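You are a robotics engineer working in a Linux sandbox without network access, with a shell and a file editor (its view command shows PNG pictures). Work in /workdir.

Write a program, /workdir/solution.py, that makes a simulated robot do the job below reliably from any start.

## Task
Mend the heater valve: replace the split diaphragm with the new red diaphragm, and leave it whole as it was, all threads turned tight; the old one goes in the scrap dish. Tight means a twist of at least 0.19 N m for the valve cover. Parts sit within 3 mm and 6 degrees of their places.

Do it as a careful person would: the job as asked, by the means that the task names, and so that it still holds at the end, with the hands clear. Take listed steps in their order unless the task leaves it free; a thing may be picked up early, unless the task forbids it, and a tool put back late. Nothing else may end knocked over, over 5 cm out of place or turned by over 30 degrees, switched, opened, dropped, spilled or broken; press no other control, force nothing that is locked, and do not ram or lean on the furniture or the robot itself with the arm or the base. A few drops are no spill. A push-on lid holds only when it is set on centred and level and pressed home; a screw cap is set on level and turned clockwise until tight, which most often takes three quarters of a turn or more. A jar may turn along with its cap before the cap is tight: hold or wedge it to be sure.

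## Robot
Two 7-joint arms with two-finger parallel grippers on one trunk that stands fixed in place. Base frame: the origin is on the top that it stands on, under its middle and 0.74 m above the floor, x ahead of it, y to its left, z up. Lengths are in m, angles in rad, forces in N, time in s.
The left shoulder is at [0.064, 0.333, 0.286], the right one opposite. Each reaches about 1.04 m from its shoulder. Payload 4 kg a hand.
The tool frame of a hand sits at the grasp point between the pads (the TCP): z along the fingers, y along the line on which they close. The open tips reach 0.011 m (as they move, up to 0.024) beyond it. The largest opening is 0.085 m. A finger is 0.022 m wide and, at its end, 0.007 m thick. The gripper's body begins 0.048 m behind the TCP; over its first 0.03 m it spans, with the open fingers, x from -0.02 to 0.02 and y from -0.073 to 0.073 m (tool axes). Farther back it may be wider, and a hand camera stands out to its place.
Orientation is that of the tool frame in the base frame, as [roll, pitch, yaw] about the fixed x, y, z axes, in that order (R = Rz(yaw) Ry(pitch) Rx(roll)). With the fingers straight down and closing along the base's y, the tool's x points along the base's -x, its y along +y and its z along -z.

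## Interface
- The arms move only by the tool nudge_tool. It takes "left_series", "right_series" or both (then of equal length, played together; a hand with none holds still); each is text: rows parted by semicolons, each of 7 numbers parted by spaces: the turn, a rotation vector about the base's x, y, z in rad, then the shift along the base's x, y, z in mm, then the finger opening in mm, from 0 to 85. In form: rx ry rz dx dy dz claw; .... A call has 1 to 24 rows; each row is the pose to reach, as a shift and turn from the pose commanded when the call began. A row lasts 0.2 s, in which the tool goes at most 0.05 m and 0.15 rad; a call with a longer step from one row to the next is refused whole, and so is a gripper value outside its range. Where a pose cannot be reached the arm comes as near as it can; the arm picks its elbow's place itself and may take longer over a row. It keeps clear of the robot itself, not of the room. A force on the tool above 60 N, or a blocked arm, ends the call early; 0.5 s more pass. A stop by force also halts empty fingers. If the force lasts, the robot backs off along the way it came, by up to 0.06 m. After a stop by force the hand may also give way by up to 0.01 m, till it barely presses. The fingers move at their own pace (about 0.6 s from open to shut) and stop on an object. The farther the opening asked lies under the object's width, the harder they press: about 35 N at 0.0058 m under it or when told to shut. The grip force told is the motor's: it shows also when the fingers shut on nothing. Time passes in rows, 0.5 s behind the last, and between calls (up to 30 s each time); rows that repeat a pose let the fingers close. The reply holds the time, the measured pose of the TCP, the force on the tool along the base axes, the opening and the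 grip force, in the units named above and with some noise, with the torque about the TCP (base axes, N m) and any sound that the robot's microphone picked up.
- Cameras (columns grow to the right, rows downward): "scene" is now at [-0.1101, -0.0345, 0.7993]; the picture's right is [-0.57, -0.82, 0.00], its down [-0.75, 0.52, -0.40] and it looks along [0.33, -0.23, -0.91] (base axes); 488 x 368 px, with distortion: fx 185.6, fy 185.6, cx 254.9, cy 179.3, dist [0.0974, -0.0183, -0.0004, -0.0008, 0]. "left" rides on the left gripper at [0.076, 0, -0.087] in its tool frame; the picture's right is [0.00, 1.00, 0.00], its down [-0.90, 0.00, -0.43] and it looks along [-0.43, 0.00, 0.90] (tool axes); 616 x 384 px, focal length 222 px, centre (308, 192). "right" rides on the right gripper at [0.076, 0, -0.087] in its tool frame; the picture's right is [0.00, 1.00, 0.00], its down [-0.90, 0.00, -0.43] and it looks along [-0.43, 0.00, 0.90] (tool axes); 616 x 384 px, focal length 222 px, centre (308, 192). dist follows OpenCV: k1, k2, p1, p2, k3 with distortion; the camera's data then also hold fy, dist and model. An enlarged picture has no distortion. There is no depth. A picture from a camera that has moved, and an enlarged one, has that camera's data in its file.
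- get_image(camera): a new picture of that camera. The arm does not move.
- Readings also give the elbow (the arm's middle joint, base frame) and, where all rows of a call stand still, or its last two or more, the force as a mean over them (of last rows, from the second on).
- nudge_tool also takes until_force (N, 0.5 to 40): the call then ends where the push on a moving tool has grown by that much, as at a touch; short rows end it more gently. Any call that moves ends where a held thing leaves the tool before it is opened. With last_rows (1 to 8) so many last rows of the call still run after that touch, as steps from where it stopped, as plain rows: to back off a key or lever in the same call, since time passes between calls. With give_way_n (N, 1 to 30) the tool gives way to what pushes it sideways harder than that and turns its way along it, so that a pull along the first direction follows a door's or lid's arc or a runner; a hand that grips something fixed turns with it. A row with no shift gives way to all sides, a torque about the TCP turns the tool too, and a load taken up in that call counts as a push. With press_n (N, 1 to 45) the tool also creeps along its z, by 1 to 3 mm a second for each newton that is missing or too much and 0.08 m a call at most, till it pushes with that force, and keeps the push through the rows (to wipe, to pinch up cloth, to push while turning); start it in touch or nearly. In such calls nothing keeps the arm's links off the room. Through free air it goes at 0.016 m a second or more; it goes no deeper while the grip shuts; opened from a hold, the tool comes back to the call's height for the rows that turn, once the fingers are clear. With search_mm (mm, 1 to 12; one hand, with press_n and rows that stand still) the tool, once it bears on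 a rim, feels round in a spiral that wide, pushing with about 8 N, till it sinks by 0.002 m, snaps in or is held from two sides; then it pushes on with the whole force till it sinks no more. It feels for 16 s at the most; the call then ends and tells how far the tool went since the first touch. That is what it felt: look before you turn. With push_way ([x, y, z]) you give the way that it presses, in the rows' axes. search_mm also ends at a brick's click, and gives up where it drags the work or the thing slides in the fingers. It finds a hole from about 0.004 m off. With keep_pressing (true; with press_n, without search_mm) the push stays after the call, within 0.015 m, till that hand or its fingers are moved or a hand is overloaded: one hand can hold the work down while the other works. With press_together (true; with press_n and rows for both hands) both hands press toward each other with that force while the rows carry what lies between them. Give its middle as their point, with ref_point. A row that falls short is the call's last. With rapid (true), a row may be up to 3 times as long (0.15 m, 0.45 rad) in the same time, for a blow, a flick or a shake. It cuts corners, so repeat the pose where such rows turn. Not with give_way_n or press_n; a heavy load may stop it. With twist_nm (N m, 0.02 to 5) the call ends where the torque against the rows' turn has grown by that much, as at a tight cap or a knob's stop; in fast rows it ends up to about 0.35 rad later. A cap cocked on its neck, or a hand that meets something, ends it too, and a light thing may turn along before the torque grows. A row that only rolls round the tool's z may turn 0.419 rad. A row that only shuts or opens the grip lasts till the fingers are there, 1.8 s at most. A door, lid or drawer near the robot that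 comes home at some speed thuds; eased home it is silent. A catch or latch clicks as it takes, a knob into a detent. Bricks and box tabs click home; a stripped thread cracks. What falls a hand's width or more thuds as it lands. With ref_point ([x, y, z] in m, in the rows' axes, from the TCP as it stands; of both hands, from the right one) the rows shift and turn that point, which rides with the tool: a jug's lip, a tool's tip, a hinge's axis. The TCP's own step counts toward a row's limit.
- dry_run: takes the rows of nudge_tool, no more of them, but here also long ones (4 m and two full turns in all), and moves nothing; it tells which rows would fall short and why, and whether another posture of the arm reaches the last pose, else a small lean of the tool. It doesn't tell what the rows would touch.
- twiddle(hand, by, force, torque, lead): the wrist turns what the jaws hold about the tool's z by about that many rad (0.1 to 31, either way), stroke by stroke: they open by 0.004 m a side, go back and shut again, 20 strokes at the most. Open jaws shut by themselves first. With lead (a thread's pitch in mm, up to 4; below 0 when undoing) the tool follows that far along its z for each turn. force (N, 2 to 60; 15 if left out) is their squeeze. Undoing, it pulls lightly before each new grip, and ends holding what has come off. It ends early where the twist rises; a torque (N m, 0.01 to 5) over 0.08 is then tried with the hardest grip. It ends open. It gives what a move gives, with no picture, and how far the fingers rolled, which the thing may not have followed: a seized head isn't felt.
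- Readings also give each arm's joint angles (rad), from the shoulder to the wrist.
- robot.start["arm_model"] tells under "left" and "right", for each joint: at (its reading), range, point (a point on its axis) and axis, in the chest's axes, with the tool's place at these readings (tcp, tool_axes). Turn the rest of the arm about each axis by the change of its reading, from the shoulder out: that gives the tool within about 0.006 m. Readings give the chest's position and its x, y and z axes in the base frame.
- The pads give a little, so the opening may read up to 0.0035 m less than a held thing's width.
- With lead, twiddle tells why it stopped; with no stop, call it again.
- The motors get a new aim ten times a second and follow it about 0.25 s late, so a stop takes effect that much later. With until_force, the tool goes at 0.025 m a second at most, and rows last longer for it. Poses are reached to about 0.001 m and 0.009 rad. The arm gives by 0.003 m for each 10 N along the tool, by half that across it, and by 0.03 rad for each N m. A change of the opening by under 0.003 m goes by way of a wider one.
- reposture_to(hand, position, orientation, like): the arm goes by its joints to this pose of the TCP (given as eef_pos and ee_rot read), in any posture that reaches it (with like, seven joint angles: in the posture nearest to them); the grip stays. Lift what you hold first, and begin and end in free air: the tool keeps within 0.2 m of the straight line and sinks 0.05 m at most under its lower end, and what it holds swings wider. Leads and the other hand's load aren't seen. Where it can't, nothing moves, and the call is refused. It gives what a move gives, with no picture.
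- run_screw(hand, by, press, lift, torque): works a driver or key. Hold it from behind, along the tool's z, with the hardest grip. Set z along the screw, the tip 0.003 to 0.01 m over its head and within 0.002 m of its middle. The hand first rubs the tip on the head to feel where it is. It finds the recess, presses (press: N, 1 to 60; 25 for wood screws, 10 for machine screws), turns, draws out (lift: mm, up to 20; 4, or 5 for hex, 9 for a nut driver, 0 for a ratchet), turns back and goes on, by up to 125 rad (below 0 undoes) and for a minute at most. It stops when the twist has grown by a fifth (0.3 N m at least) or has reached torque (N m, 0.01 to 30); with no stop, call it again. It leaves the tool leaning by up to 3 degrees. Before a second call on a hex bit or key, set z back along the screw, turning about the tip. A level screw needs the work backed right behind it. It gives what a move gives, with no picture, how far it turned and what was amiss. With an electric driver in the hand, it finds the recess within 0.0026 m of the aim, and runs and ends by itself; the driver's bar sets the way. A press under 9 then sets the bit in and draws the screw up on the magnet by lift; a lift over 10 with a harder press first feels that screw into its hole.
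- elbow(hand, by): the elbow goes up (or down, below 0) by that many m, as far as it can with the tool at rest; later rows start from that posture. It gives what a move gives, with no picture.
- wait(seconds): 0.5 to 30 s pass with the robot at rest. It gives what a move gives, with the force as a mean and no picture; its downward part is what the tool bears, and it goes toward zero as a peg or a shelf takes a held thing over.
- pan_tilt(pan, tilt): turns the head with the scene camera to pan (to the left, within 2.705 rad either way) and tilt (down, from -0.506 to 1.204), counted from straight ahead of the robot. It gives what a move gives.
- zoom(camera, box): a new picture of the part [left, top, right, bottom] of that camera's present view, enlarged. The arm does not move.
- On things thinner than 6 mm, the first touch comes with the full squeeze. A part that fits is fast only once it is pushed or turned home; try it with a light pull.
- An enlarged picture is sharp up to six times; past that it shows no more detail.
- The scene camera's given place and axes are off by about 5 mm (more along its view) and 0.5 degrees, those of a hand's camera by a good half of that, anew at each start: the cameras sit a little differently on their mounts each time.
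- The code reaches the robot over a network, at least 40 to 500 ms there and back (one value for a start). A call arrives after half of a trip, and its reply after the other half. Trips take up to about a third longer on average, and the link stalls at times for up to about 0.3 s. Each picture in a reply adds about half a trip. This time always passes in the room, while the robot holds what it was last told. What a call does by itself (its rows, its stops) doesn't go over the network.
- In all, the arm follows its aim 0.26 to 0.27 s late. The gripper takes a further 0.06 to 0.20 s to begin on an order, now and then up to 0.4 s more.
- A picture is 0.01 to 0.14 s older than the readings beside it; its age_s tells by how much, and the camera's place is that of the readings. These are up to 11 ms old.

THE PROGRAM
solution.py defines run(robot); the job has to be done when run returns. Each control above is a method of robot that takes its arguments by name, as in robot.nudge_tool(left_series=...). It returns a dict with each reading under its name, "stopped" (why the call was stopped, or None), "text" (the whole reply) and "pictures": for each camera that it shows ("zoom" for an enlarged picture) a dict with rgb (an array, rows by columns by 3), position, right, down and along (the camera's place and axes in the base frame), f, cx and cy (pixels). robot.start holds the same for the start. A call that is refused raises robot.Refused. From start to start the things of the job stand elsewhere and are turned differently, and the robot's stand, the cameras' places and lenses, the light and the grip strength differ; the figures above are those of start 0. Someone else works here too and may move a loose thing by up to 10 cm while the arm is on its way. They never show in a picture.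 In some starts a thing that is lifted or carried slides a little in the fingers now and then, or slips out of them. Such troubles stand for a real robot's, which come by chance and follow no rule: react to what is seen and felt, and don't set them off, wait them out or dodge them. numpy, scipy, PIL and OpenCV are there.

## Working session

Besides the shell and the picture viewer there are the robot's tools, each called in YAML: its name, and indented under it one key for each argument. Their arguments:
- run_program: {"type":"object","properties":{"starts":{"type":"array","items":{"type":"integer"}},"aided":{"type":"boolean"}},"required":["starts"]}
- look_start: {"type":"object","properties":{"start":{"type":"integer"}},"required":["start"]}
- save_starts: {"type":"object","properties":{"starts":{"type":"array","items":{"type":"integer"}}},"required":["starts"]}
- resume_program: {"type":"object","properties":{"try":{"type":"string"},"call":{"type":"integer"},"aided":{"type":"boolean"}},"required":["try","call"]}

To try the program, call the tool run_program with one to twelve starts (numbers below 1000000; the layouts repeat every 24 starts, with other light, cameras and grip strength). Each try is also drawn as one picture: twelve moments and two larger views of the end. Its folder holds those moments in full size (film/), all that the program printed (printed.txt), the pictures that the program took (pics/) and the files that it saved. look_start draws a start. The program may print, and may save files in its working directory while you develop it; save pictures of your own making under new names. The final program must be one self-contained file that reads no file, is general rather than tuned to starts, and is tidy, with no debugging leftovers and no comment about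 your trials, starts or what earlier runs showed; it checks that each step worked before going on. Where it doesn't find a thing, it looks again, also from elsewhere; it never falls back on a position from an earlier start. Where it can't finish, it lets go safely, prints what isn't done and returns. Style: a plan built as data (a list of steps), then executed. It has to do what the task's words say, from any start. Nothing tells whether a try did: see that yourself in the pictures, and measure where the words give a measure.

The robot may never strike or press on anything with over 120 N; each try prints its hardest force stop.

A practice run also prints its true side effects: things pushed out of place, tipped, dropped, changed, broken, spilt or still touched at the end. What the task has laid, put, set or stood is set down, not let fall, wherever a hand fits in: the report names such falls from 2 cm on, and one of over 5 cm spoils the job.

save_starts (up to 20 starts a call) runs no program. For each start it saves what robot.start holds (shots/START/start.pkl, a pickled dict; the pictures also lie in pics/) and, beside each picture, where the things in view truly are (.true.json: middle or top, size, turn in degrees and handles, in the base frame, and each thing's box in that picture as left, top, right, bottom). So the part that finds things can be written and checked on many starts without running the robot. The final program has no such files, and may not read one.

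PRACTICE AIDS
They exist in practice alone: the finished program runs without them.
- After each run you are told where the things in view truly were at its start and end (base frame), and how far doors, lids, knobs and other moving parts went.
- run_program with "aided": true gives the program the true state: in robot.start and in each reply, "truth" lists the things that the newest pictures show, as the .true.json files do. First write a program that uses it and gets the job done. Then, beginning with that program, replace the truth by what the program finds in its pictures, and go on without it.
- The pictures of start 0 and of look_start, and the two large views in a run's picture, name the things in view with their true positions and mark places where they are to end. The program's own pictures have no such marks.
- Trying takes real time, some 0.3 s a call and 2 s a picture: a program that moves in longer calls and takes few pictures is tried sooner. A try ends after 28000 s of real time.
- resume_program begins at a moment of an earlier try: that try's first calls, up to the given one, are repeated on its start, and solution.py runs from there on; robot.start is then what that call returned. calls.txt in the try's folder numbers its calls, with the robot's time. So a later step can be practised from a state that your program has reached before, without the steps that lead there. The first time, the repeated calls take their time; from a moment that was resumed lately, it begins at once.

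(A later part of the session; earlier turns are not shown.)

View /workdir/pics/m0.png

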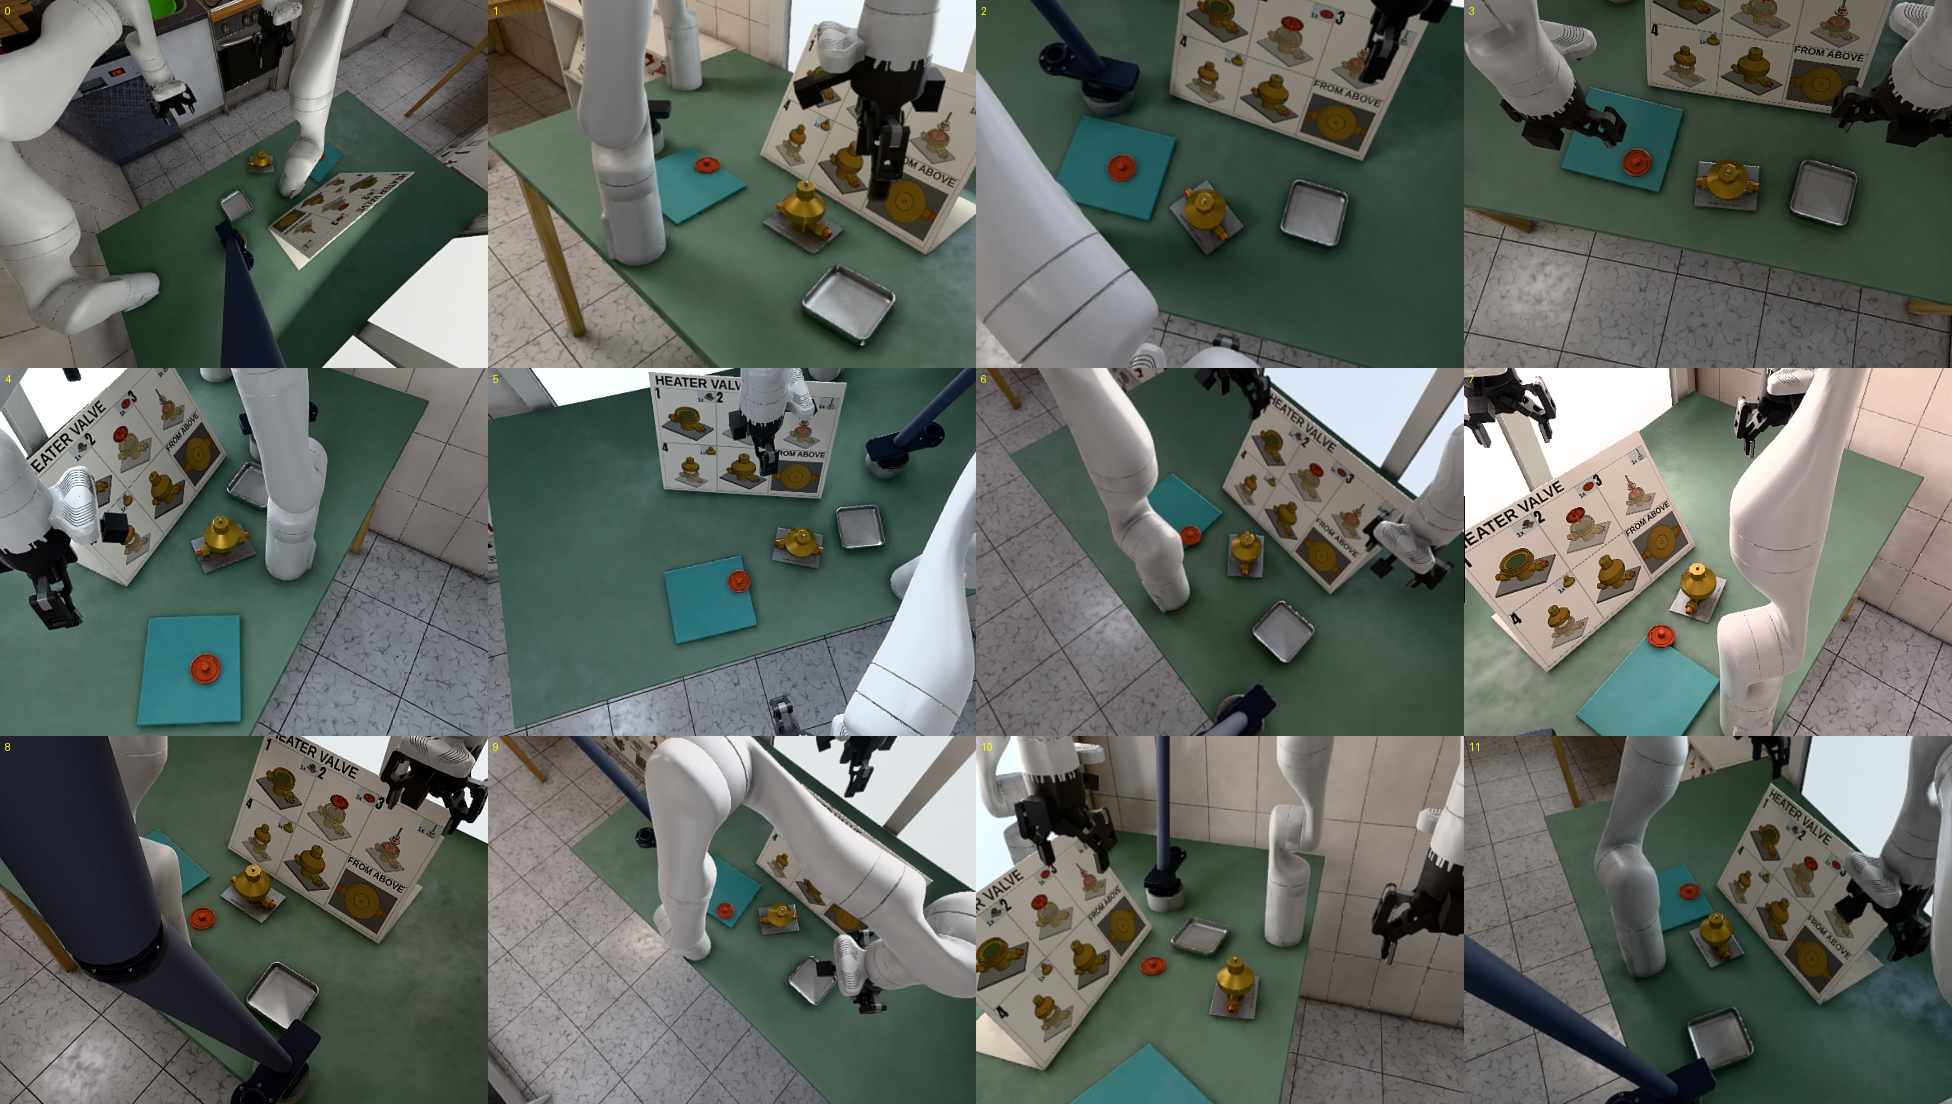

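View /workdir/pics/m1.png

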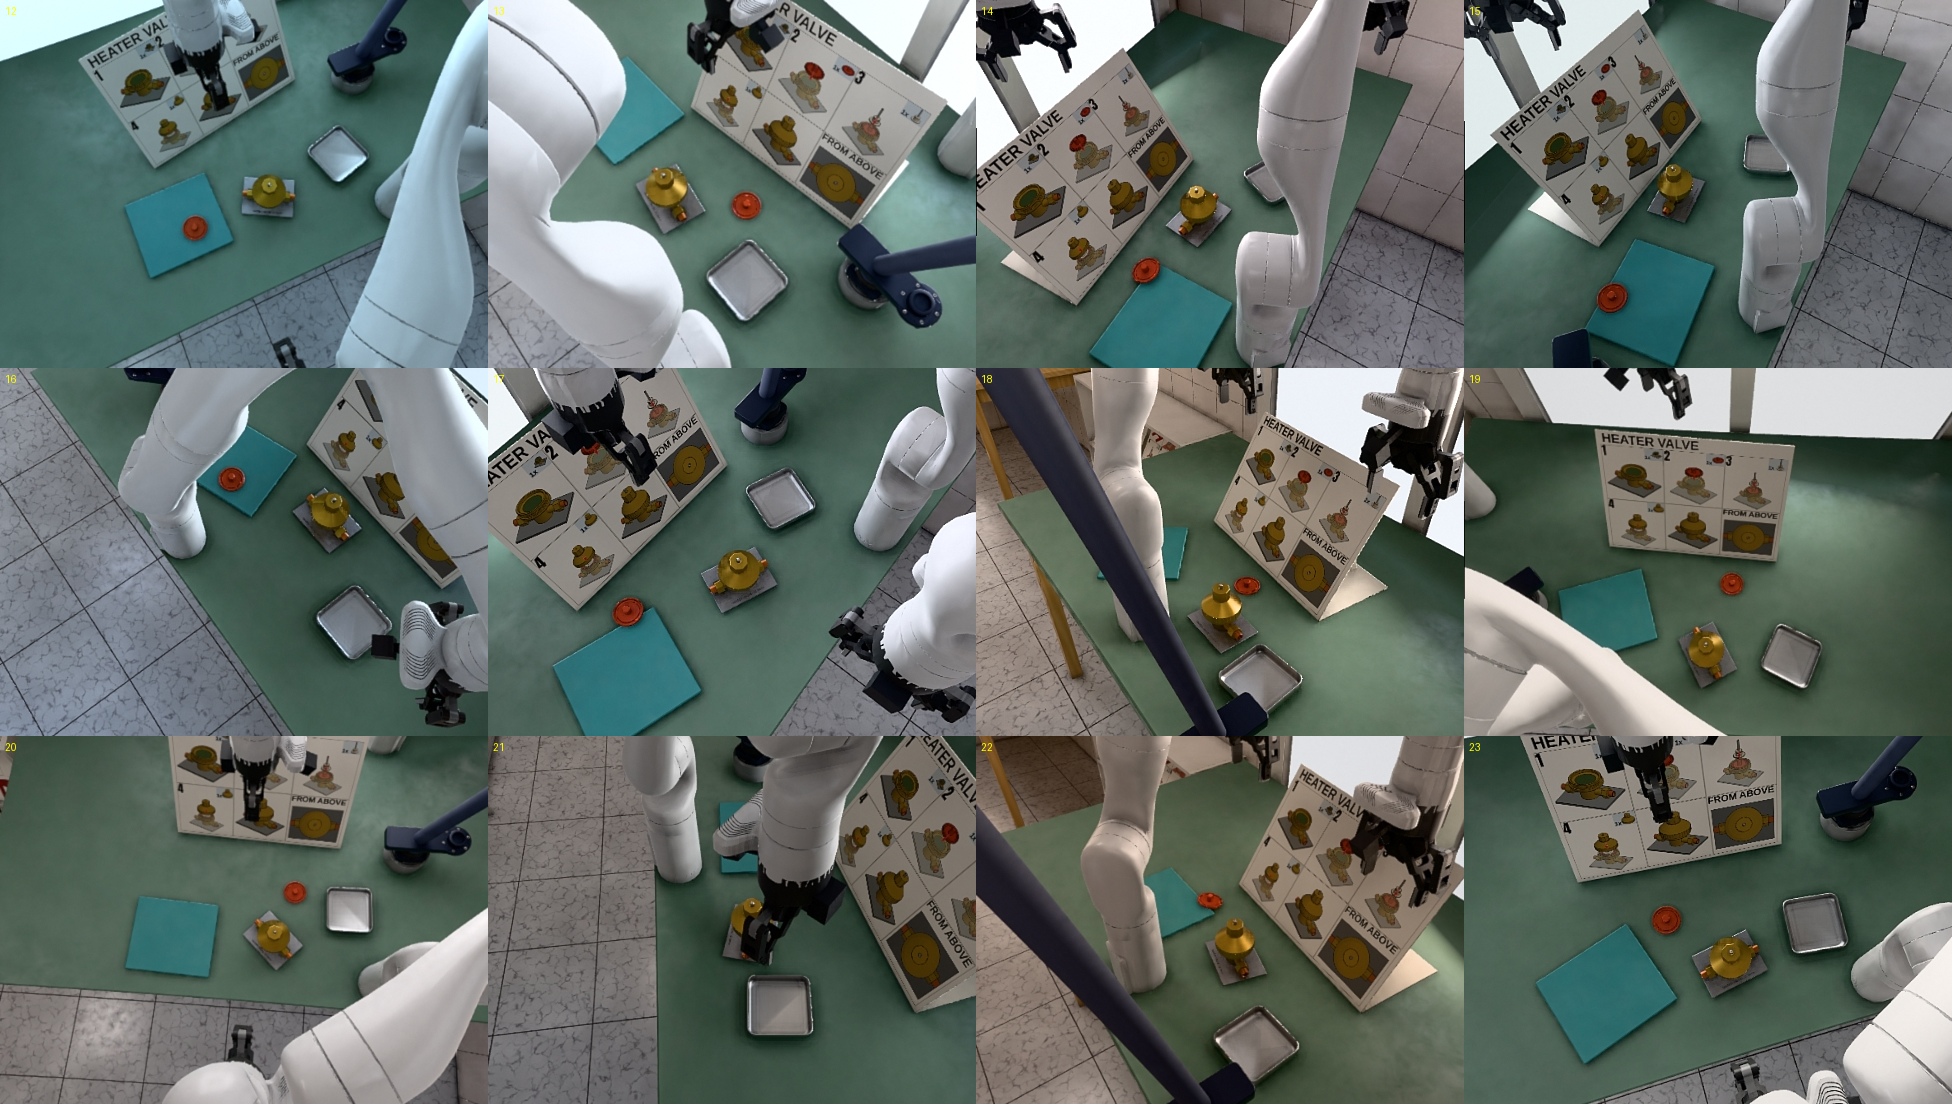

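```bash
cd /workdir; cat > solution.py <<'E'
import numpy as np
from PIL import Image
def run(robot):
    print(robot.start.keys())
    print(robot.start.get('truth'))
    print([m for m in dir(robot) if not m.startswith('_')])
    for n,box in enumerate([[120,50,340,200],[130,70,240,150],[230,70,340,150],[130,125,240,205],[220,125,330,205],[205,245,285,325],[237,193,297,238]]):
        r=robot.zoom(camera='scene',box=box)
        print(r['text'], {k:{a:(b if a!='rgb' else b.shape) for a,b in p.items()} for k,p in r['pictures'].items()})
E
```

```text
(no output)
```

run_program:
  starts: [19]
  aided: true

```text
start 19: the program ran to its end; ended at 2 s after 7 calls; force stops 0; side effects: none; picture: runs/004_start19/film.png
truly, at the start (base frame, m): heater valve middle [0.247, -0.363, 0.028], turned -105.0 degrees; red diaphragm middle [0.401, -0.276, 0.009], turned 150.0 degrees; push pin middle [0.247, -0.363, 0.081], turned -105.0 degrees; valve cover middle [0.247, -0.363, 0.072], turned -105.0 degrees; scrap top [0.384, -0.491, 0.004], turned -68.0 degrees; heater valve leaflet middle [0.452, -0.087, 0.133], turned -47.0 degrees; scrap dish middle [0.384, -0.491, 0.01], turned -68.0 degrees
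truly, at the end (base frame, m): heater valve middle [0.247, -0.363, 0.028], turned -105.0 degrees; red diaphragm middle [0.401, -0.276, 0.009], turned 150.0 degrees; push pin middle [0.247, -0.363, 0.081], turned -105.0 degrees; valve cover middle [0.247, -0.363, 0.072], turned -105.0 degrees; scrap top [0.384, -0.491, 0.004], turned -68.0 degrees; heater valve leaflet middle [0.452, -0.087, 0.133], turned -47.0 degrees; scrap dish middle [0.384, -0.491, 0.01], turned -68.0 degrees
e leaflet', 'centre': [0.452, -0.087, 0.133], 'size': [0.42, 0.193, 0.265], 'yaw': -47.0, 'tilt': 0, 'foot_top_z': [0.0, 0.265]}, {'name': 'scrap dish', 'centre': [0.384, -0.491, 0.01], 'size': [0.11, 0.11, 0.02], 'yaw': -68.0, 'tilt': 0, 'foot_top_z': [0.0, 0.02]}]
['Refused', 'start']
2.24 times; it has an f, cx and cy of its own {'zoom': {'position': array([ 0.1374, -0.5297,  0.9909]), 'right': array([ 0.7571, -0.6533,  0.    ]), 'down': array([-0.5903, -0.6842, -0.4283]), 'along': array([ 0.2798,  0.3243, -0.9036]), 'f': 958.3, 'cx': 298.4, 'cy': 306.2, 'age_s': 0.095, 'rgb': (372, 488, 3)}}
4.48 times; it has an f, cx and cy of its own {'zoom': {'position': array([ 0.1374, -0.5297,  0.9909]), 'right': array([ 0.7571, -0.6533,  0.    ]), 'down': array([-0.5903, -0.6842, -0.4283]), 'along': array([ 0.2798,  0.3243, -0.9036]), 'f': 1920.1, 'cx': 554.1, 'cy': 494.1, 'age_s': 0.119, 'rgb': (372, 488, 3)}}
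4.45 times; it has an f, cx and cy of its own {'zoom': {'position': array([ 0.1374, -0.5297,  0.9909]), 'right': array([ 0.7571, -0.6533,  0.    ]), 'down': array([-0.5903, -0.6842, -0.4283]), 'along': array([ 0.2798,  0.3243, -0.9036]), 'f': 1908.7, 'cx': 110.5, 'cy': 492.6, 'age_s': 0.097, 'rgb': (372, 488, 3)}}
4.48 times; it has an f, cx and cy of its own {'zoom': {'position': array([ 0.1374, -0.5297,  0.9909]), 'right': array([ 0.7571, -0.6533,  0.    ]), 'down': array([-0.5903, -0.6842, -0.4283]), 'along': array([ 0.2798,  0.3243, -0.9036]), 'f': 1920.1, 'cx': 554.4, 'cy': 250.1, 'age_s': 0.075, 'rgb': (372, 488, 3)}}
4.45 times; it has an f, cx and cy of its own {'zoom': {'position': array([ 0.1374, -0.5297,  0.9909]), 'right': array([ 0.7571, -0.6533,  0.    ]), 'down': array([-0.5903, -0.6842, -0.4283]), 'along': array([ 0.2798,  0.3243, -0.9036]), 'f': 1907.3, 'cx': 154.9, 'cy': 249.7, 'age_s': 0.11, 'rgb': (372, 488, 3)}}
4.73 times; it has an f, cx and cy of its own {'zoom': {'position': array([ 0.1374, -0.5297,  0.9909]), 'right': array([ 0.7571, -0.6533,  0.    ]), 'down': array([-0.5903, -0.6842, -0.4283]), 'along': array([ 0.2798,  0.3243, -0.9036]), 'f': 2027.3, 'cx': 290.4, 'cy': -309.6, 'age_s': 0.098, 'rgb': (372, 488, 3)}}
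8.14 times; it has an f, cx and cy of its own {'zoom': {'position': array([ 0.1374, -0.5297,  0.9909]), 'right': array([ 0.7571, -0.6533,  0.    ]), 'down': array([-0.5903, -0.6842, -0.4283]), 'along': array([ 0.2798,  0.3243, -0.9036]), 'f': 3491.5, 'cx': 145.3, 'cy': -108.5, 'age_s': 0.076, 'rgb': (372, 488, 3)}}
```

```bash
cd /workdir; ls -R runs/004_start19 | head -50; cat > mont.py <<'E'
import sys
from PIL import Image, ImageDraw
# mont.py out cols scale files...
out,cols,sc=sys.argv[1],int(sys.argv[2]),float(sys.argv[3]); fs=sys.argv[4:]
ims=[Image.open(f).convert('RGB') for f in fs]
ims=[i.resize((int(i.width*sc),int(i.height*sc)),Image.LANCZOS) for i in ims]
w=max(i.width for i in ims);h=max(i.height for i in ims)
M=Image.new('RGB',(w*cols,h*((len(ims)+cols-1)//cols)))
for j,(i,f) in enumerate(zip(ims,fs)):
    p=f.split('/'); ImageDraw.Draw(i).text((4,4),(p[1]+' ' if len(p)>2 else '')+p[-1],fill='yellow'); M.paste(i,(j%cols*w,j//cols*h))
M.save(out)
E
python3 mont.py pics/a.png 3 1.2 $(ls runs/004_start19/pics/*zoom*.png | tail -6)
```

```text
runs/004_start19:
calls.txt
film
film.png
pics
printed.txt
solution.py

runs/004_start19/film:
00_0s.png
01_0s.png
02_0s.png
03_0s.png
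04_0s.png
05_0s.png
06_2s.png
07_2s.png
08_2s.png
09_2s.png
10_2s.png
11_2s.png

runs/004_start19/pics:
000_left.json
000_left.png
000_right.json
000_right.png
000_scene.json
000_scene.png
001_zoom.json
001_zoom.png
002_zoom.json
002_zoom.png
003_zoom.json
003_zoom.png
004_zoom.json
004_zoom.png
005_zoom.json
005_zoom.png
006_zoom.json
006_zoom.png
007_zoom.json
007_zoom.png
```

View /workdir/pics/a.png

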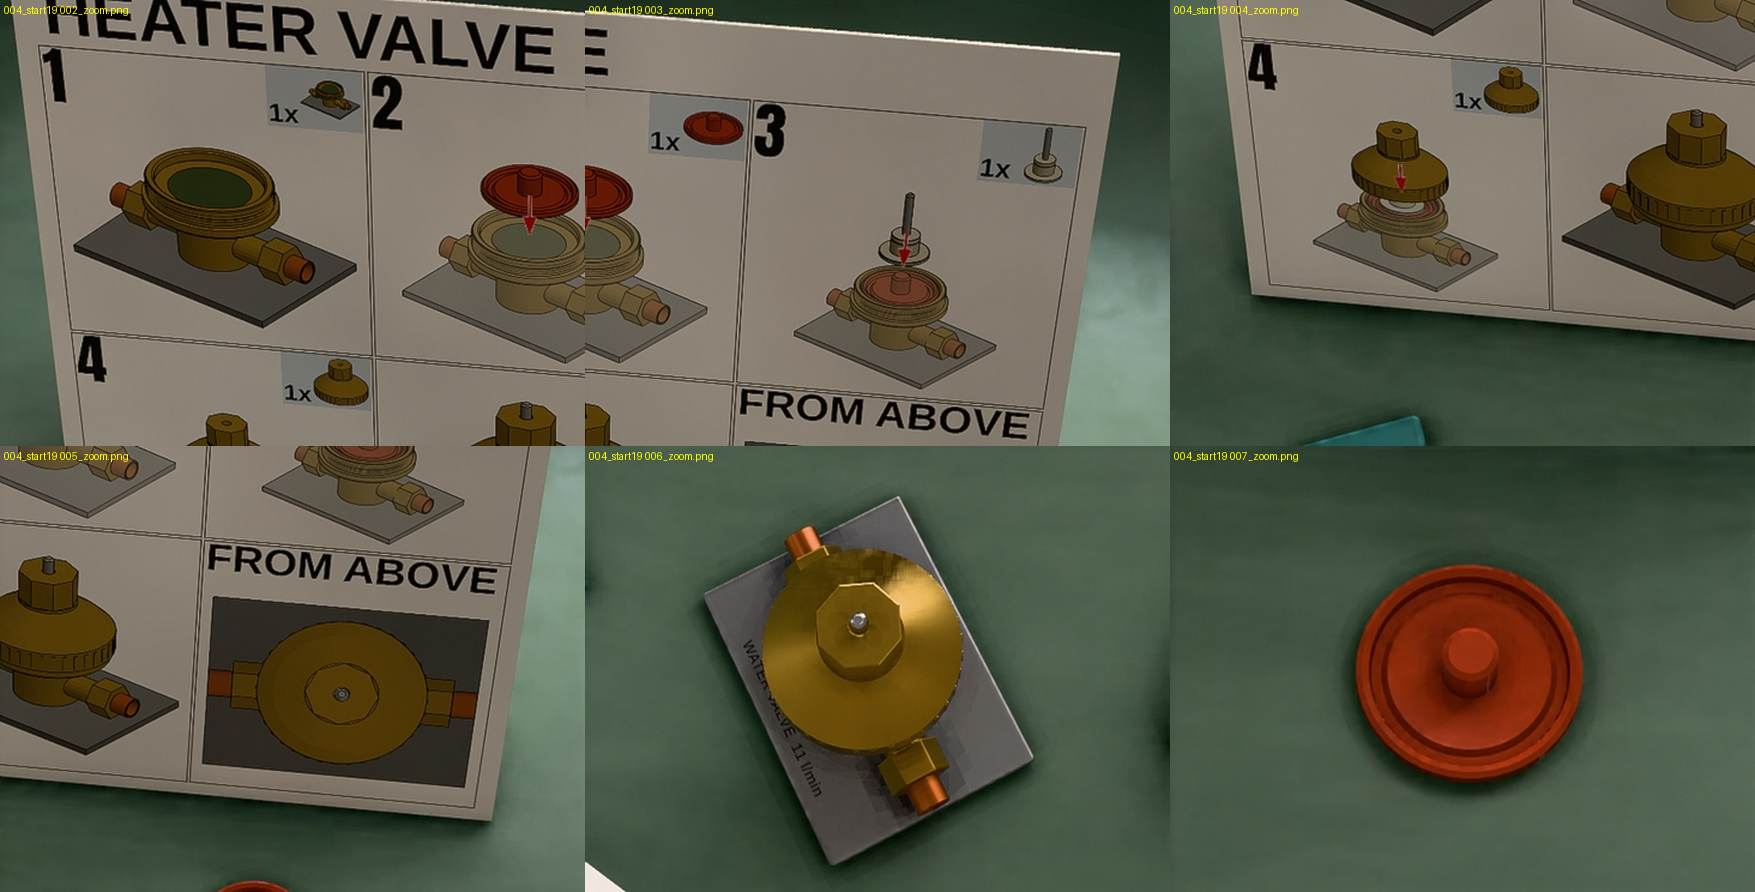

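```bash
mkdir -p /workdir/dev; cd /workdir; cat > dev/lib0.py <<'E'
import numpy as np, json
from scipy.spatial.transform import Rotation as Rot
np.set_printoptions(precision=4, suppress=True, linewidth=200)
def down(yaw, tilt=0.0):
    # tool x (camera side) points along yaw; tilt>0 leans the wrist toward the camera side
    x=np.array([np.cos(yaw),np.sin(yaw),0]); z=np.array([0,0,-1.0])
    R=np.c_[x,np.cross(z,x),z]
    return R@Rot.from_rotvec([0,-tilt,0]).as_matrix()
class H:
    def __init__(s,robot,hand):
        s.r=robot; s.h=hand; s.last=robot.start; s.g=85; s.truth={}; s.take(robot.start)
    def take(s,r):
        if s.h+'_eef_pos' in r: s.last=r
        for t in r.get('truth') or []: s.truth[t['name']]=t
        return r
    @property
    def p(s): return np.array(s.last[s.h+'_eef_pos'])
    @property
    def R(s): return Rot.from_euler('xyz',s.last[s.h+'_ee_rot']).as_matrix()
    def say(s,tag=''):
        r=s.last;h=s.h
        print(tag,'t',r['time'],'p',r[h+'_eef_pos'],'rot',r[h+'_ee_rot'],'F',r[h+'_wrist_force'],'M',r[h+'_moment'],'w',r[h+'_grip_width'],r[h+'_gripper_force'],'stop',r['stopped'], 'q',r[h+'_joint angles'])
    def rows(s,rows,**k):
        t=';'.join(' '.join(f'{v:.4f}' for v in r) for r in rows)
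        return s.take(s.r.nudge_tool(**{s.h+'_series':t},**k))
    def go(s,p=None,R=None,g=None,step=0.04,rs=0.14,hold=0,**k):
        if g is not None: s.g=g
        p=s.p if p is None else np.array(p,float); R=s.R if R is None else R
        while True:
            d=p-s.p; w=Rot.from_matrix(R@s.R.T).as_rotvec()
            n=int(max(1,np.ceil(np.linalg.norm(d)/step),np.ceil(np.linalg.norm(w)/rs)))
            m=min(n,24-hold)
            rows=[[*(w*i/n),*(d*i/n*1000),s.g] for i in range(1,m+1)]
            r=s.rows(rows+[rows[-1]]*hold,**k)
            if m==n or r['stopped']: return r
    def grip(s,g):
        s.g=g; return s.rows([[0,0,0,0,0,0,g]]*2)
    def img(s,c=None): return s.take(s.r.get_image(camera=c or s.h))
    def zoom(s,P,half=0.05,c=None):
        c=c or s.h
        if c=='scene': cam=s.r.start['pictures']['scene']; v=np.array(P)-cam['position']; x,y,z=v@cam['right'],v@cam['down'],v@cam['along']; f,cx,cy=cam['f'],cam['cx'],cam['cy']; W,Hh=488,368
        else:
            v=s.R.T@(np.array(P)-s.p)-[0.076,0,-0.087]; x,y,z=v[1],v@[-0.903,0,-0.429],v@[-0.429,0,0.903]; f,cx,cy=221.9,308,192; W,Hh=616,384
        u,v=cx+f*x/z,cy+f*y/z; hh=f*half/z; hw=hh*W/Hh
        return s.take(s.r.zoom(camera=c,box=[int(max(0,u-hw)),int(max(0,v-hh)),int(min(W,u+hw)),int(min(Hh,v+hh))]))
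E
cat > dev/e1.py <<'E'
def run(robot):
    h=H(robot,'left'); V=np.array(h.truth['heater valve']['centre']); V[2]=0
    h.go(V+[0,0,0.25],down(np.pi)); h.say(); print(h.last['text']); print(h.last['pictures'].keys())
    h.go(V+[0,0,0.15],down(np.pi)); h.say()
    h.img(); r=h.zoom(V+[0,0,0.08],0.05); print(r['text'],r.keys())
    # side view
    h.go(V+[0.03,0,0.20],down(0.0+np.pi/2,0.0)); h.say()
    h.go(V+[0.0,0.12,0.13],down(np.pi/2,0.8)); h.say()
    h.go(V+[0.0,0.12,0.045],down(np.pi/2,0.8)); h.say()
    h.img(); h.zoom(V+[0,0,0.06],0.06);h.zoom(V+[0,0,0.085],0.035)
    h.go(V+[0.0,0.12,0.16],down(np.pi/2,0.8)); h.say()
    h.go(V+[0,0,0.16],down(np.pi/2)); h.say()
    print(h.truth)
E
cat dev/lib0.py dev/e1.py > solution.py
```

```text
(no output)
```

run_program:
  starts: [12]
  aided: true

```text
start 12: the program ran to its end; ended at 20 s after 12 calls; force stops 0; side effects: none; picture: runs/005_start12/film.png
truly, at the start (base frame, m): heater valve middle [0.326, 0.203, 0.028], turned 151.0 degrees; red diaphragm middle [0.509, 0.202, 0.017], turned 7.0 degrees; push pin middle [0.326, 0.203, 0.081], turned 151.0 degrees; valve cover middle [0.326, 0.203, 0.072], turned 151.0 degrees; scrap top [0.13, 0.176, 0.004], turned -164.0 degrees; heater valve leaflet middle [0.357, -0.107, 0.133], turned -169.0 degrees; repair mat middle [0.54, 0.175, 0.004], turned 180.0 degrees; scrap dish middle [0.13, 0.176, 0.01], turned -164.0 degrees
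truly, at the end (base frame, m): heater valve middle [0.326, 0.203, 0.028], turned 151.0 degrees; red diaphragm middle [0.509, 0.202, 0.017], turned 7.0 degrees; push pin middle [0.326, 0.203, 0.081], turned 151.0 degrees; valve cover middle [0.326, 0.203, 0.072], turned 151.0 degrees; scrap top [0.13, 0.176, 0.004], turned -164.0 degrees; scrap dish middle [0.13, 0.176, 0.01], turned -164.0 degrees; heater valve leaflet middle [0.357, -0.107, 0.133], turned -169.0 degrees; repair mat middle [0.54, 0.175, 0.004], turned 180.0 degrees
58]
chest axes: [[1.0, 0.0, 0.0], [0.0, 1.0, 0.0], [0.0, 0.0, 1.0]]
dict_keys([])
 t 5.7 p [0.3233, 0.2037, 0.1511] rot [3.141, -0.002, 3.142] F [-0.6, -0.7, 0.5] M [0.0, -0.03, 0.02] w 0.0852 0.1 stop None q [1.513, 0.586, 1.536, 2.248, -0.714, 1.005, -2.69]
3.05 times; it has an f, cx and cy of its own dict_keys(['stopped', 'text', '3.05 times; it has an f, cx and cy of its own', 'truth', 'pictures'])
 t 9.9 p [0.3583, 0.201, 0.1988] rot [-3.136, 0.0, 1.566] F [-0.3, 0.4, 0.1] M [-0.02, 0.05, 0.0] w 0.0852 0.0 stop None q [1.306, 0.29, 1.126, 2.066, -0.319, 0.977, -1.578]
 t 12.5 p [0.3255, 0.3229, 0.1295] rot [3.136, 0.799, 1.569] F [-1.1, 0.9, -0.6] M [-0.08, -0.06, 0.02] w 0.0852 0.0 stop None q [-0.23, 0.642, 0.63, 2.22, -0.862, 1.316, -0.042]
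 t 14.0 p [0.3257, 0.3223, 0.0443] rot [-3.128, 0.803, 1.585] F [-0.3, 0.0, 0.0] M [0.03, -0.01, 0.0] w 0.0852 0.0 stop None q [-0.3, 0.887, 0.531, 2.225, -1.026, 1.194, 0.157]
 t 16.8 p [0.3256, 0.3229, 0.1624] rot [3.134, 0.794, 1.564] F [-0.1, 0.6, -0.1] M [0.03, 0.01, -0.01] w 0.0852 0.0 stop None q [-0.201, 0.545, 0.656, 2.197, -0.803, 1.365, -0.14]
 t 19.4 p [0.3257, 0.2034, 0.1596] rot [-3.14, 0.002, 1.572] F [0.5, -0.4, 0.2] M [0.03, -0.03, -0.01] w 0.0852 0.2 stop None q [1.276, 0.272, 1.023, 2.224, -0.33, 0.803, -1.609]
{'heater valve': {'name': 'heater valve', 'centre': [0.326, 0.203, 0.028], 'size': [0.12, 0.09, 0.056], 'yaw': 151.0, 'tilt': 0, 'foot_top_z': [0.0, 0.056]}, 'red diaphragm': {'name': 'red diaphragm', 'centre': [0.509, 0.202, 0.017], 'size': [0.057, 0.057, 0.018], 'yaw': 7.0, 'tilt': 0, 'foot_top_z': [0.008, 0.026]}, 'push pin': {'name': 'push pin', 'centre': [0.326, 0.203, 0.081], 'size': [0.036, 0.036, 0.056], 'yaw': 151.0, 'tilt': 0, 'foot_top_z': [0.053, 0.109]}, 'valve cover': {'name': 'valve cover', 'centre': [0.326, 0.203, 0.072], 'size': [0.075, 0.075, 0.054], 'yaw': 151.0, 'tilt': 0, 'foot_top_z': [0.045, 0.099]}, 'scrap': {'name': 'scrap', 'top': [0.13, 0.176, 0.004], 'size': [0.104, 0.104], 'yaw': -164.0}, 'heater valve leaflet': {'name': 'heater valve leaflet', 'centre': [0.357, -0.107, 0.133], 'size': [0.42, 0.193, 0.265], 'yaw': -169.0, 'tilt': 0, 'foot_top_z': [0.0, 0.265]}, 'repair mat': {'name': 'repair mat', 'centre': [0.54, 0.175, 0.004], 'size': [0.2, 0.18, 0.008], 'yaw': 180.0, 'tilt': 0, 'foot_top_z': [0.0, 0.008]}, 'scrap dish': {'name': 'scrap dish', 'centre': [0.13, 0.176, 0.01], 'size': [0.11, 0.11, 0.02], 'yaw': -164.0, 'tilt': 0, 'foot_top_z': [0.0, 0.02]}}
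```

```bash
cd /workdir; head -c 2500 runs/005_start12/printed.txt; ls runs/005_start12/pics; cat runs/005_start12/calls.txt | cut -c1-200; python3 mont.py pics/a.png 3 1 $(ls runs/005_start12/pics/*.png | tail -5)
```

```text
 t 4.2 p [0.3267, 0.2038, 0.2504] rot [3.14, 0.002, 3.142] F [0.3, 1.4, 0.0] M [-0.01, -0.05, 0.03] w 0.0852 0.0 stop None q [1.791, 0.414, 1.794, 2.044, -0.426, 1.223, -2.964]
time: 4.2
left_eef_pos: [0.3267, 0.2038, 0.2504]
left_ee_rot: [3.14, 0.002, 3.142]
left_wrist_force: [0.3, 1.4, 0.0]
left_moment: [-0.01, -0.05, 0.03]
left_grip_width: 0.0852
left_gripper_force: 0.0
left_joint angles: [1.791, 0.414, 1.794, 2.044, -0.426, 1.223, -2.964]
left_elbow: [0.0348, 0.1545, 0.6723]
right_eef_pos: [0.3742, 0.0372, 0.2937]
right_ee_rot: [3.141, 0.0, -3.141]
right_wrist_force: [0.0, -0.4, 0.3]
right_moment: [-0.01, -0.01, 0.0]
right_grip_width: 0.0851
right_gripper_force: 0.0
right_joint angles: [0.866, 0.431, 0.009, 1.347, -0.003, 1.363, 2.285]
right_elbow: [0.1787, -0.2002, 0.6672]
left joints allow a turn about the tool's z of: [6.283, -0.873]
chest position: [-0.0, 0.0001, 0.2858]
chest axes: [[1.0, 0.0, 0.0], [0.0, 1.0, 0.0], [0.0, 0.0, 1.0]]
dict_keys([])
 t 5.7 p [0.3233, 0.2037, 0.1511] rot [3.141, -0.002, 3.142] F [-0.6, -0.7, 0.5] M [0.0, -0.03, 0.02] w 0.0852 0.1 stop None q [1.513, 0.586, 1.536, 2.248, -0.714, 1.005, -2.69]
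3.05 times; it has an f, cx and cy of its own dict_keys(['stopped', 'text', '3.05 times; it has an f, cx and cy of its own', 'truth', 'pictures'])
 t 9.9 p [0.3583, 0.201, 0.1988] rot [-3.136, 0.0, 1.566] F [-0.3, 0.4, 0.1] M [-0.02, 0.05, 0.0] w 0.0852 0.0 stop None q [1.306, 0.29, 1.126, 2.066, -0.319, 0.977, -1.578]
 t 12.5 p [0.3255, 0.3229, 0.1295] rot [3.136, 0.799, 1.569] F [-1.1, 0.9, -0.6] M [-0.08, -0.06, 0.02] w 0.0852 0.0 stop None q [-0.23, 0.642, 0.63, 2.22, -0.862, 1.316, -0.042]
 t 14.0 p [0.3257, 0.3223, 0.0443] rot [-3.128, 0.803, 1.585] F [-0.3, 0.0, 0.0] M [0.03, -0.01, 0.0] w 0.0852 0.0 stop None q [-0.3, 0.887, 0.531, 2.225, -1.026, 1.194, 0.157]
 t 16.8 p [0.3256, 0.3229, 0.1624] rot [3.134, 0.794, 1.564] F [-0.1, 0.6, -0.1] M [0.03, 0.01, -0.01] w 0.0852 0.0 stop None q [-0.201, 0.545, 0.656, 2.197, -0.803, 1.365, -0.14]
 t 19.4 p [0.3257, 0.2034, 0.1596] rot [-3.14, 0.002, 1.572] F [0.5, -0.4, 0.2] M [0.03, -0.03, -0.01] w 0.0852 0.2 stop None q [1.276, 0.272, 1.023, 2.224, -0.33, 0.803, -1.609]
{'heater valve': {'name': 'heater valve', 'centre': [0.326, 0.203, 0.028], 'size': [0.12, 0.09, 0.056], 'yaw': 151.0, 'tilt': 0, 'foot_top_z': [0.0, 0.056]}, 'red diaphragm': {'name': 'red diaphragm', 'centre': [0.509, 0.202, 0.017], 'size': [0.057, 0.057, 0.018], 'yaw': 7.0, 'tilt': 0, 'foot_top_z': [0.008, 0.026]000_left.json
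000_left.png
000_right.json
000_right.png
000_scene.json
000_scene.png
004_left.json
004_left.png
005_zoom.json
005_zoom.png
010_left.json
010_left.png
011_zoom.json
011_zoom.png
012_zoom.json
012_zoom.png
1 4.2 s nudge_tool
2 5.7 s nudge_tool
3 6.1 s get_image
4 6.6 s zoom
5 9.9 s nudge_tool
6 12.5 s nudge_tool
7 14.0 s nudge_tool
8 14.3 s get_image
9 14.8 s zoom
10 15.2 s zoom
11 16.8 s nudge_tool
12 19.4 s nudge_tool
```

View /workdir/pics/a.png

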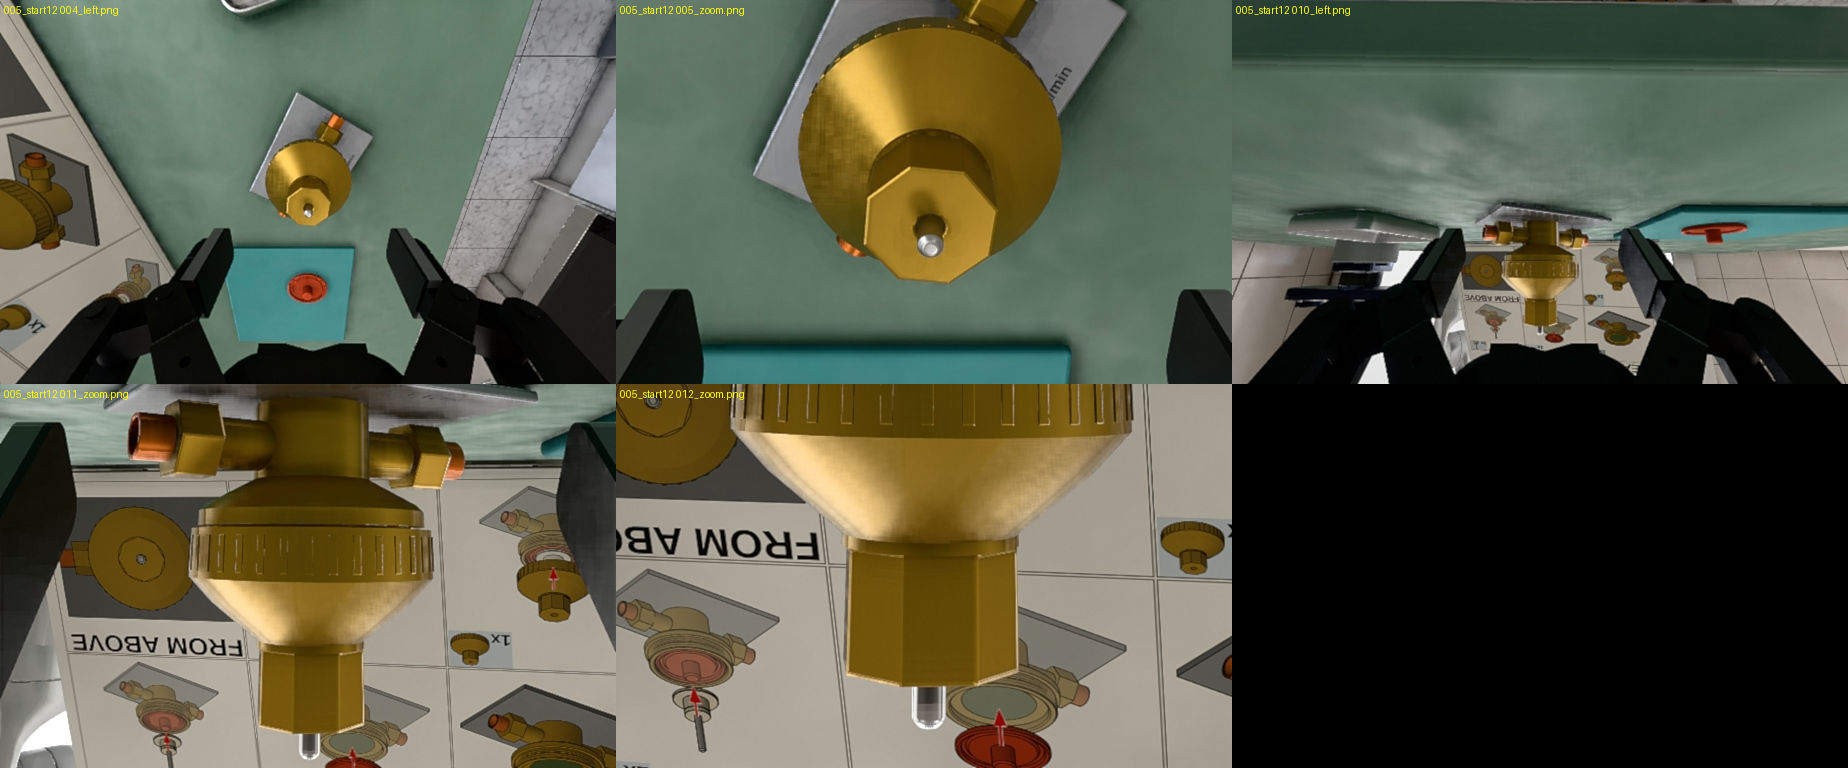

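View /workdir/runs/005_start12/film.png

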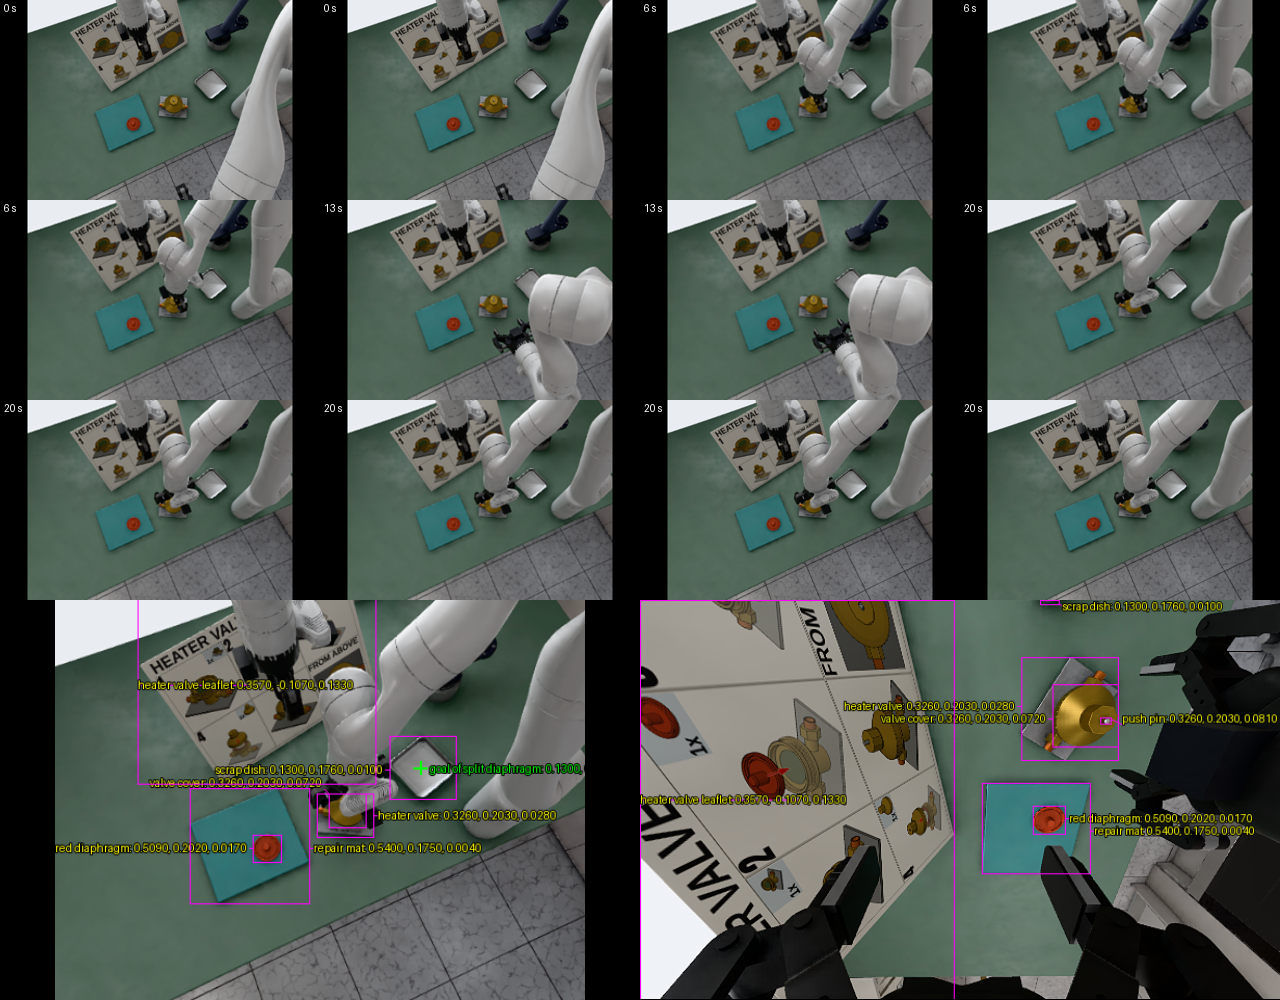

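```bash
cd /workdir; cat > dev/e2.py <<'E'
def run(robot):
    h=H(robot,'left'); V=np.array(h.truth['heater valve']['centre']); V[2]=0
    y0=np.radians(151+22.5-135)
    h.go(V+[0,0,0.2],down(np.pi/2+0.3),hold=2); h.say()
    h.go(V+[0,0,0.13],down(y0),g=50,hold=2); h.say()
    for i in range(2): h.take(robot.wait(seconds=0.5)); h.say('wait')
    h.go(V+[0,0,0.098],down(y0),g=50,hold=2,step=0.01); h.say()
    h.go(V+[0,0,0.098],down(y0),g=50,hold=2,step=0.01); h.say()
    h.grip(0); h.say('grip')
    h.img(); h.zoom(V+[0,0,0.09],0.04)
    for i in range(12):
        h.rows([[0,0,0.13*k,0,0,0,0] for k in (1,2,3,3,3)]); h.say(f'turn{i}')
        if i%4==3:
            h.img(); print(h.truth['valve cover'],h.truth['heater valve'])
E
cat dev/lib0.py dev/e2.py > solution.py
```

```text
(no output)
```

run_program:
  starts: [12]
  aided: true

```text
start 12: the program ran to its end; ended at 37 s after 24 calls; force stops 0; side effects: va cover is still touched; picture: runs/006_start12/film.png
truly, at the start (base frame, m): heater valve middle [0.326, 0.203, 0.028], turned 151.0 degrees; red diaphragm middle [0.509, 0.202, 0.017], turned 7.0 degrees; push pin middle [0.326, 0.203, 0.081], turned 151.0 degrees; valve cover middle [0.326, 0.203, 0.072], turned 151.0 degrees; scrap top [0.13, 0.176, 0.004], turned -164.0 degrees; heater valve leaflet middle [0.357, -0.107, 0.133], turned -169.0 degrees; repair mat middle [0.54, 0.175, 0.004], turned 180.0 degrees; scrap dish middle [0.13, 0.176, 0.01], turned -164.0 degrees
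truly, at the end (base frame, m): heater valve middle [0.326, 0.202, 0.028], turned 152.0 degrees; red diaphragm middle [0.509, 0.202, 0.017], turned 7.0 degrees; push pin middle [0.326, 0.202, 0.081], turned 151.0 degrees; valve cover middle [0.326, 0.202, 0.073], turned -40.0 degrees; scrap top [0.13, 0.176, 0.004], turned -164.0 degrees; scrap dish middle [0.13, 0.176, 0.01], turned -164.0 degrees; repair mat middle [0.54, 0.175, 0.004], turned 180.0 degrees; heater valve leaflet middle [0.357, -0.107, 0.133], turned -169.0 degrees
2, 0.1004] rot [3.138, -0.005, 2.229] F [-0.6, 1.0, 6.6] M [0.04, 0.05, -0.04] w 0.0306 20.2 stop None q [0.737, 0.344, 0.363, 2.297, -0.225, 0.538, -2.428]
{'name': 'valve cover', 'centre': [0.326, 0.202, 0.073], 'size': [0.075, 0.075, 0.054], 'yaw': -142.0, 'tilt': 0, 'foot_top_z': [0.046, 0.1]} {'name': 'heater valve', 'centre': [0.326, 0.202, 0.028], 'size': [0.12, 0.09, 0.056], 'yaw': 151.0, 'tilt': 0, 'foot_top_z': [0.0, 0.056]}
turn4 t 25.6 p [0.3248, 0.2029, 0.1005] rot [3.138, -0.005, 2.618] F [-2.7, -1.9, 9.0] M [0.11, 0.01, -0.06] w 0.0306 19.9 stop None q [0.826, 0.354, 0.478, 2.299, -0.304, 0.552, -2.73]
turn5 t 27.4 p [0.3247, 0.2026, 0.1006] rot [-3.14, -0.005, 3.007] F [-1.8, -1.9, 9.7] M [0.03, 0.03, -0.04] w 0.0306 19.9 stop None q [0.977, 0.384, 0.686, 2.304, -0.449, 0.586, -2.953]
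turn6 t 29.3 p [0.3248, 0.2022, 0.1007] rot [-3.14, -0.007, -2.883] F [-1.8, -1.6, 9.3] M [0.08, 0.03, -0.06] w 0.0306 20.1 stop None q [1.215, 0.487, 1.04, 2.311, -0.689, 0.698, -3.063]
turn7 t 31.1 p [0.325, 0.202, 0.101] rot [-3.138, -0.009, -2.492] F [-1.7, -2.6, 9.8] M [-0.08, 0.06, -0.03] w 0.0306 20.0 stop None q [1.401, 0.801, 1.504, 2.316, -0.983, 1.049, -3.067]
{'name': 'valve cover', 'centre': [0.326, 0.202, 0.073], 'size': [0.075, 0.075, 0.054], 'yaw': -53.0, 'tilt': 0, 'foot_top_z': [0.046, 0.1]} {'name': 'heater valve', 'centre': [0.326, 0.202, 0.028], 'size': [0.12, 0.09, 0.056], 'yaw': 152.0, 'tilt': 0, 'foot_top_z': [0.0, 0.056]}
turn8 t 33.2 p [0.3251, 0.2018, 0.101] rot [-3.138, -0.01, -2.263] F [-4.1, -3.8, 11.6] M [-0.06, 0.08, -0.06] w 0.0306 19.4 stop None q [1.384, 1.162, 1.826, 2.316, -1.105, 1.482, -3.06]
turn9 t 34.4 p [0.3251, 0.2018, 0.101] rot [-3.138, -0.01, -2.263] F [-3.9, -4.2, 11.2] M [-0.1, 0.06, -0.06] w 0.0306 20.8 stop None q [1.384, 1.162, 1.826, 2.316, -1.105, 1.482, -3.06]
turn10 t 35.5 p [0.3251, 0.2018, 0.101] rot [-3.138, -0.01, -2.263] F [-4.1, -4.1, 11.9] M [-0.03, 0.07, -0.03] w 0.0306 20.0 stop None q [1.384, 1.162, 1.826, 2.316, -1.105, 1.482, -3.06]
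turn11 t 36.6 p [0.3251, 0.2018, 0.101] rot [-3.138, -0.011, -2.262] F [-4.1, -3.4, 11.3] M [-0.09, 0.06, 0.0] w 0.0306 20.2 stop None q [1.384, 1.162, 1.826, 2.316, -1.105, 1.482, -3.06]
{'name': 'valve cover', 'centre': [0.326, 0.202, 0.073], 'size': [0.075, 0.075, 0.054], 'yaw': -40.0, 'tilt': 0, 'foot_top_z': [0.046, 0.1]} {'name': 'heater valve', 'centre': [0.326, 0.202, 0.028], 'size': [0.12, 0.09, 0.056], 'yaw': 152.0, 'tilt': 0, 'foot_top_z': [0.0, 0.056]}
```

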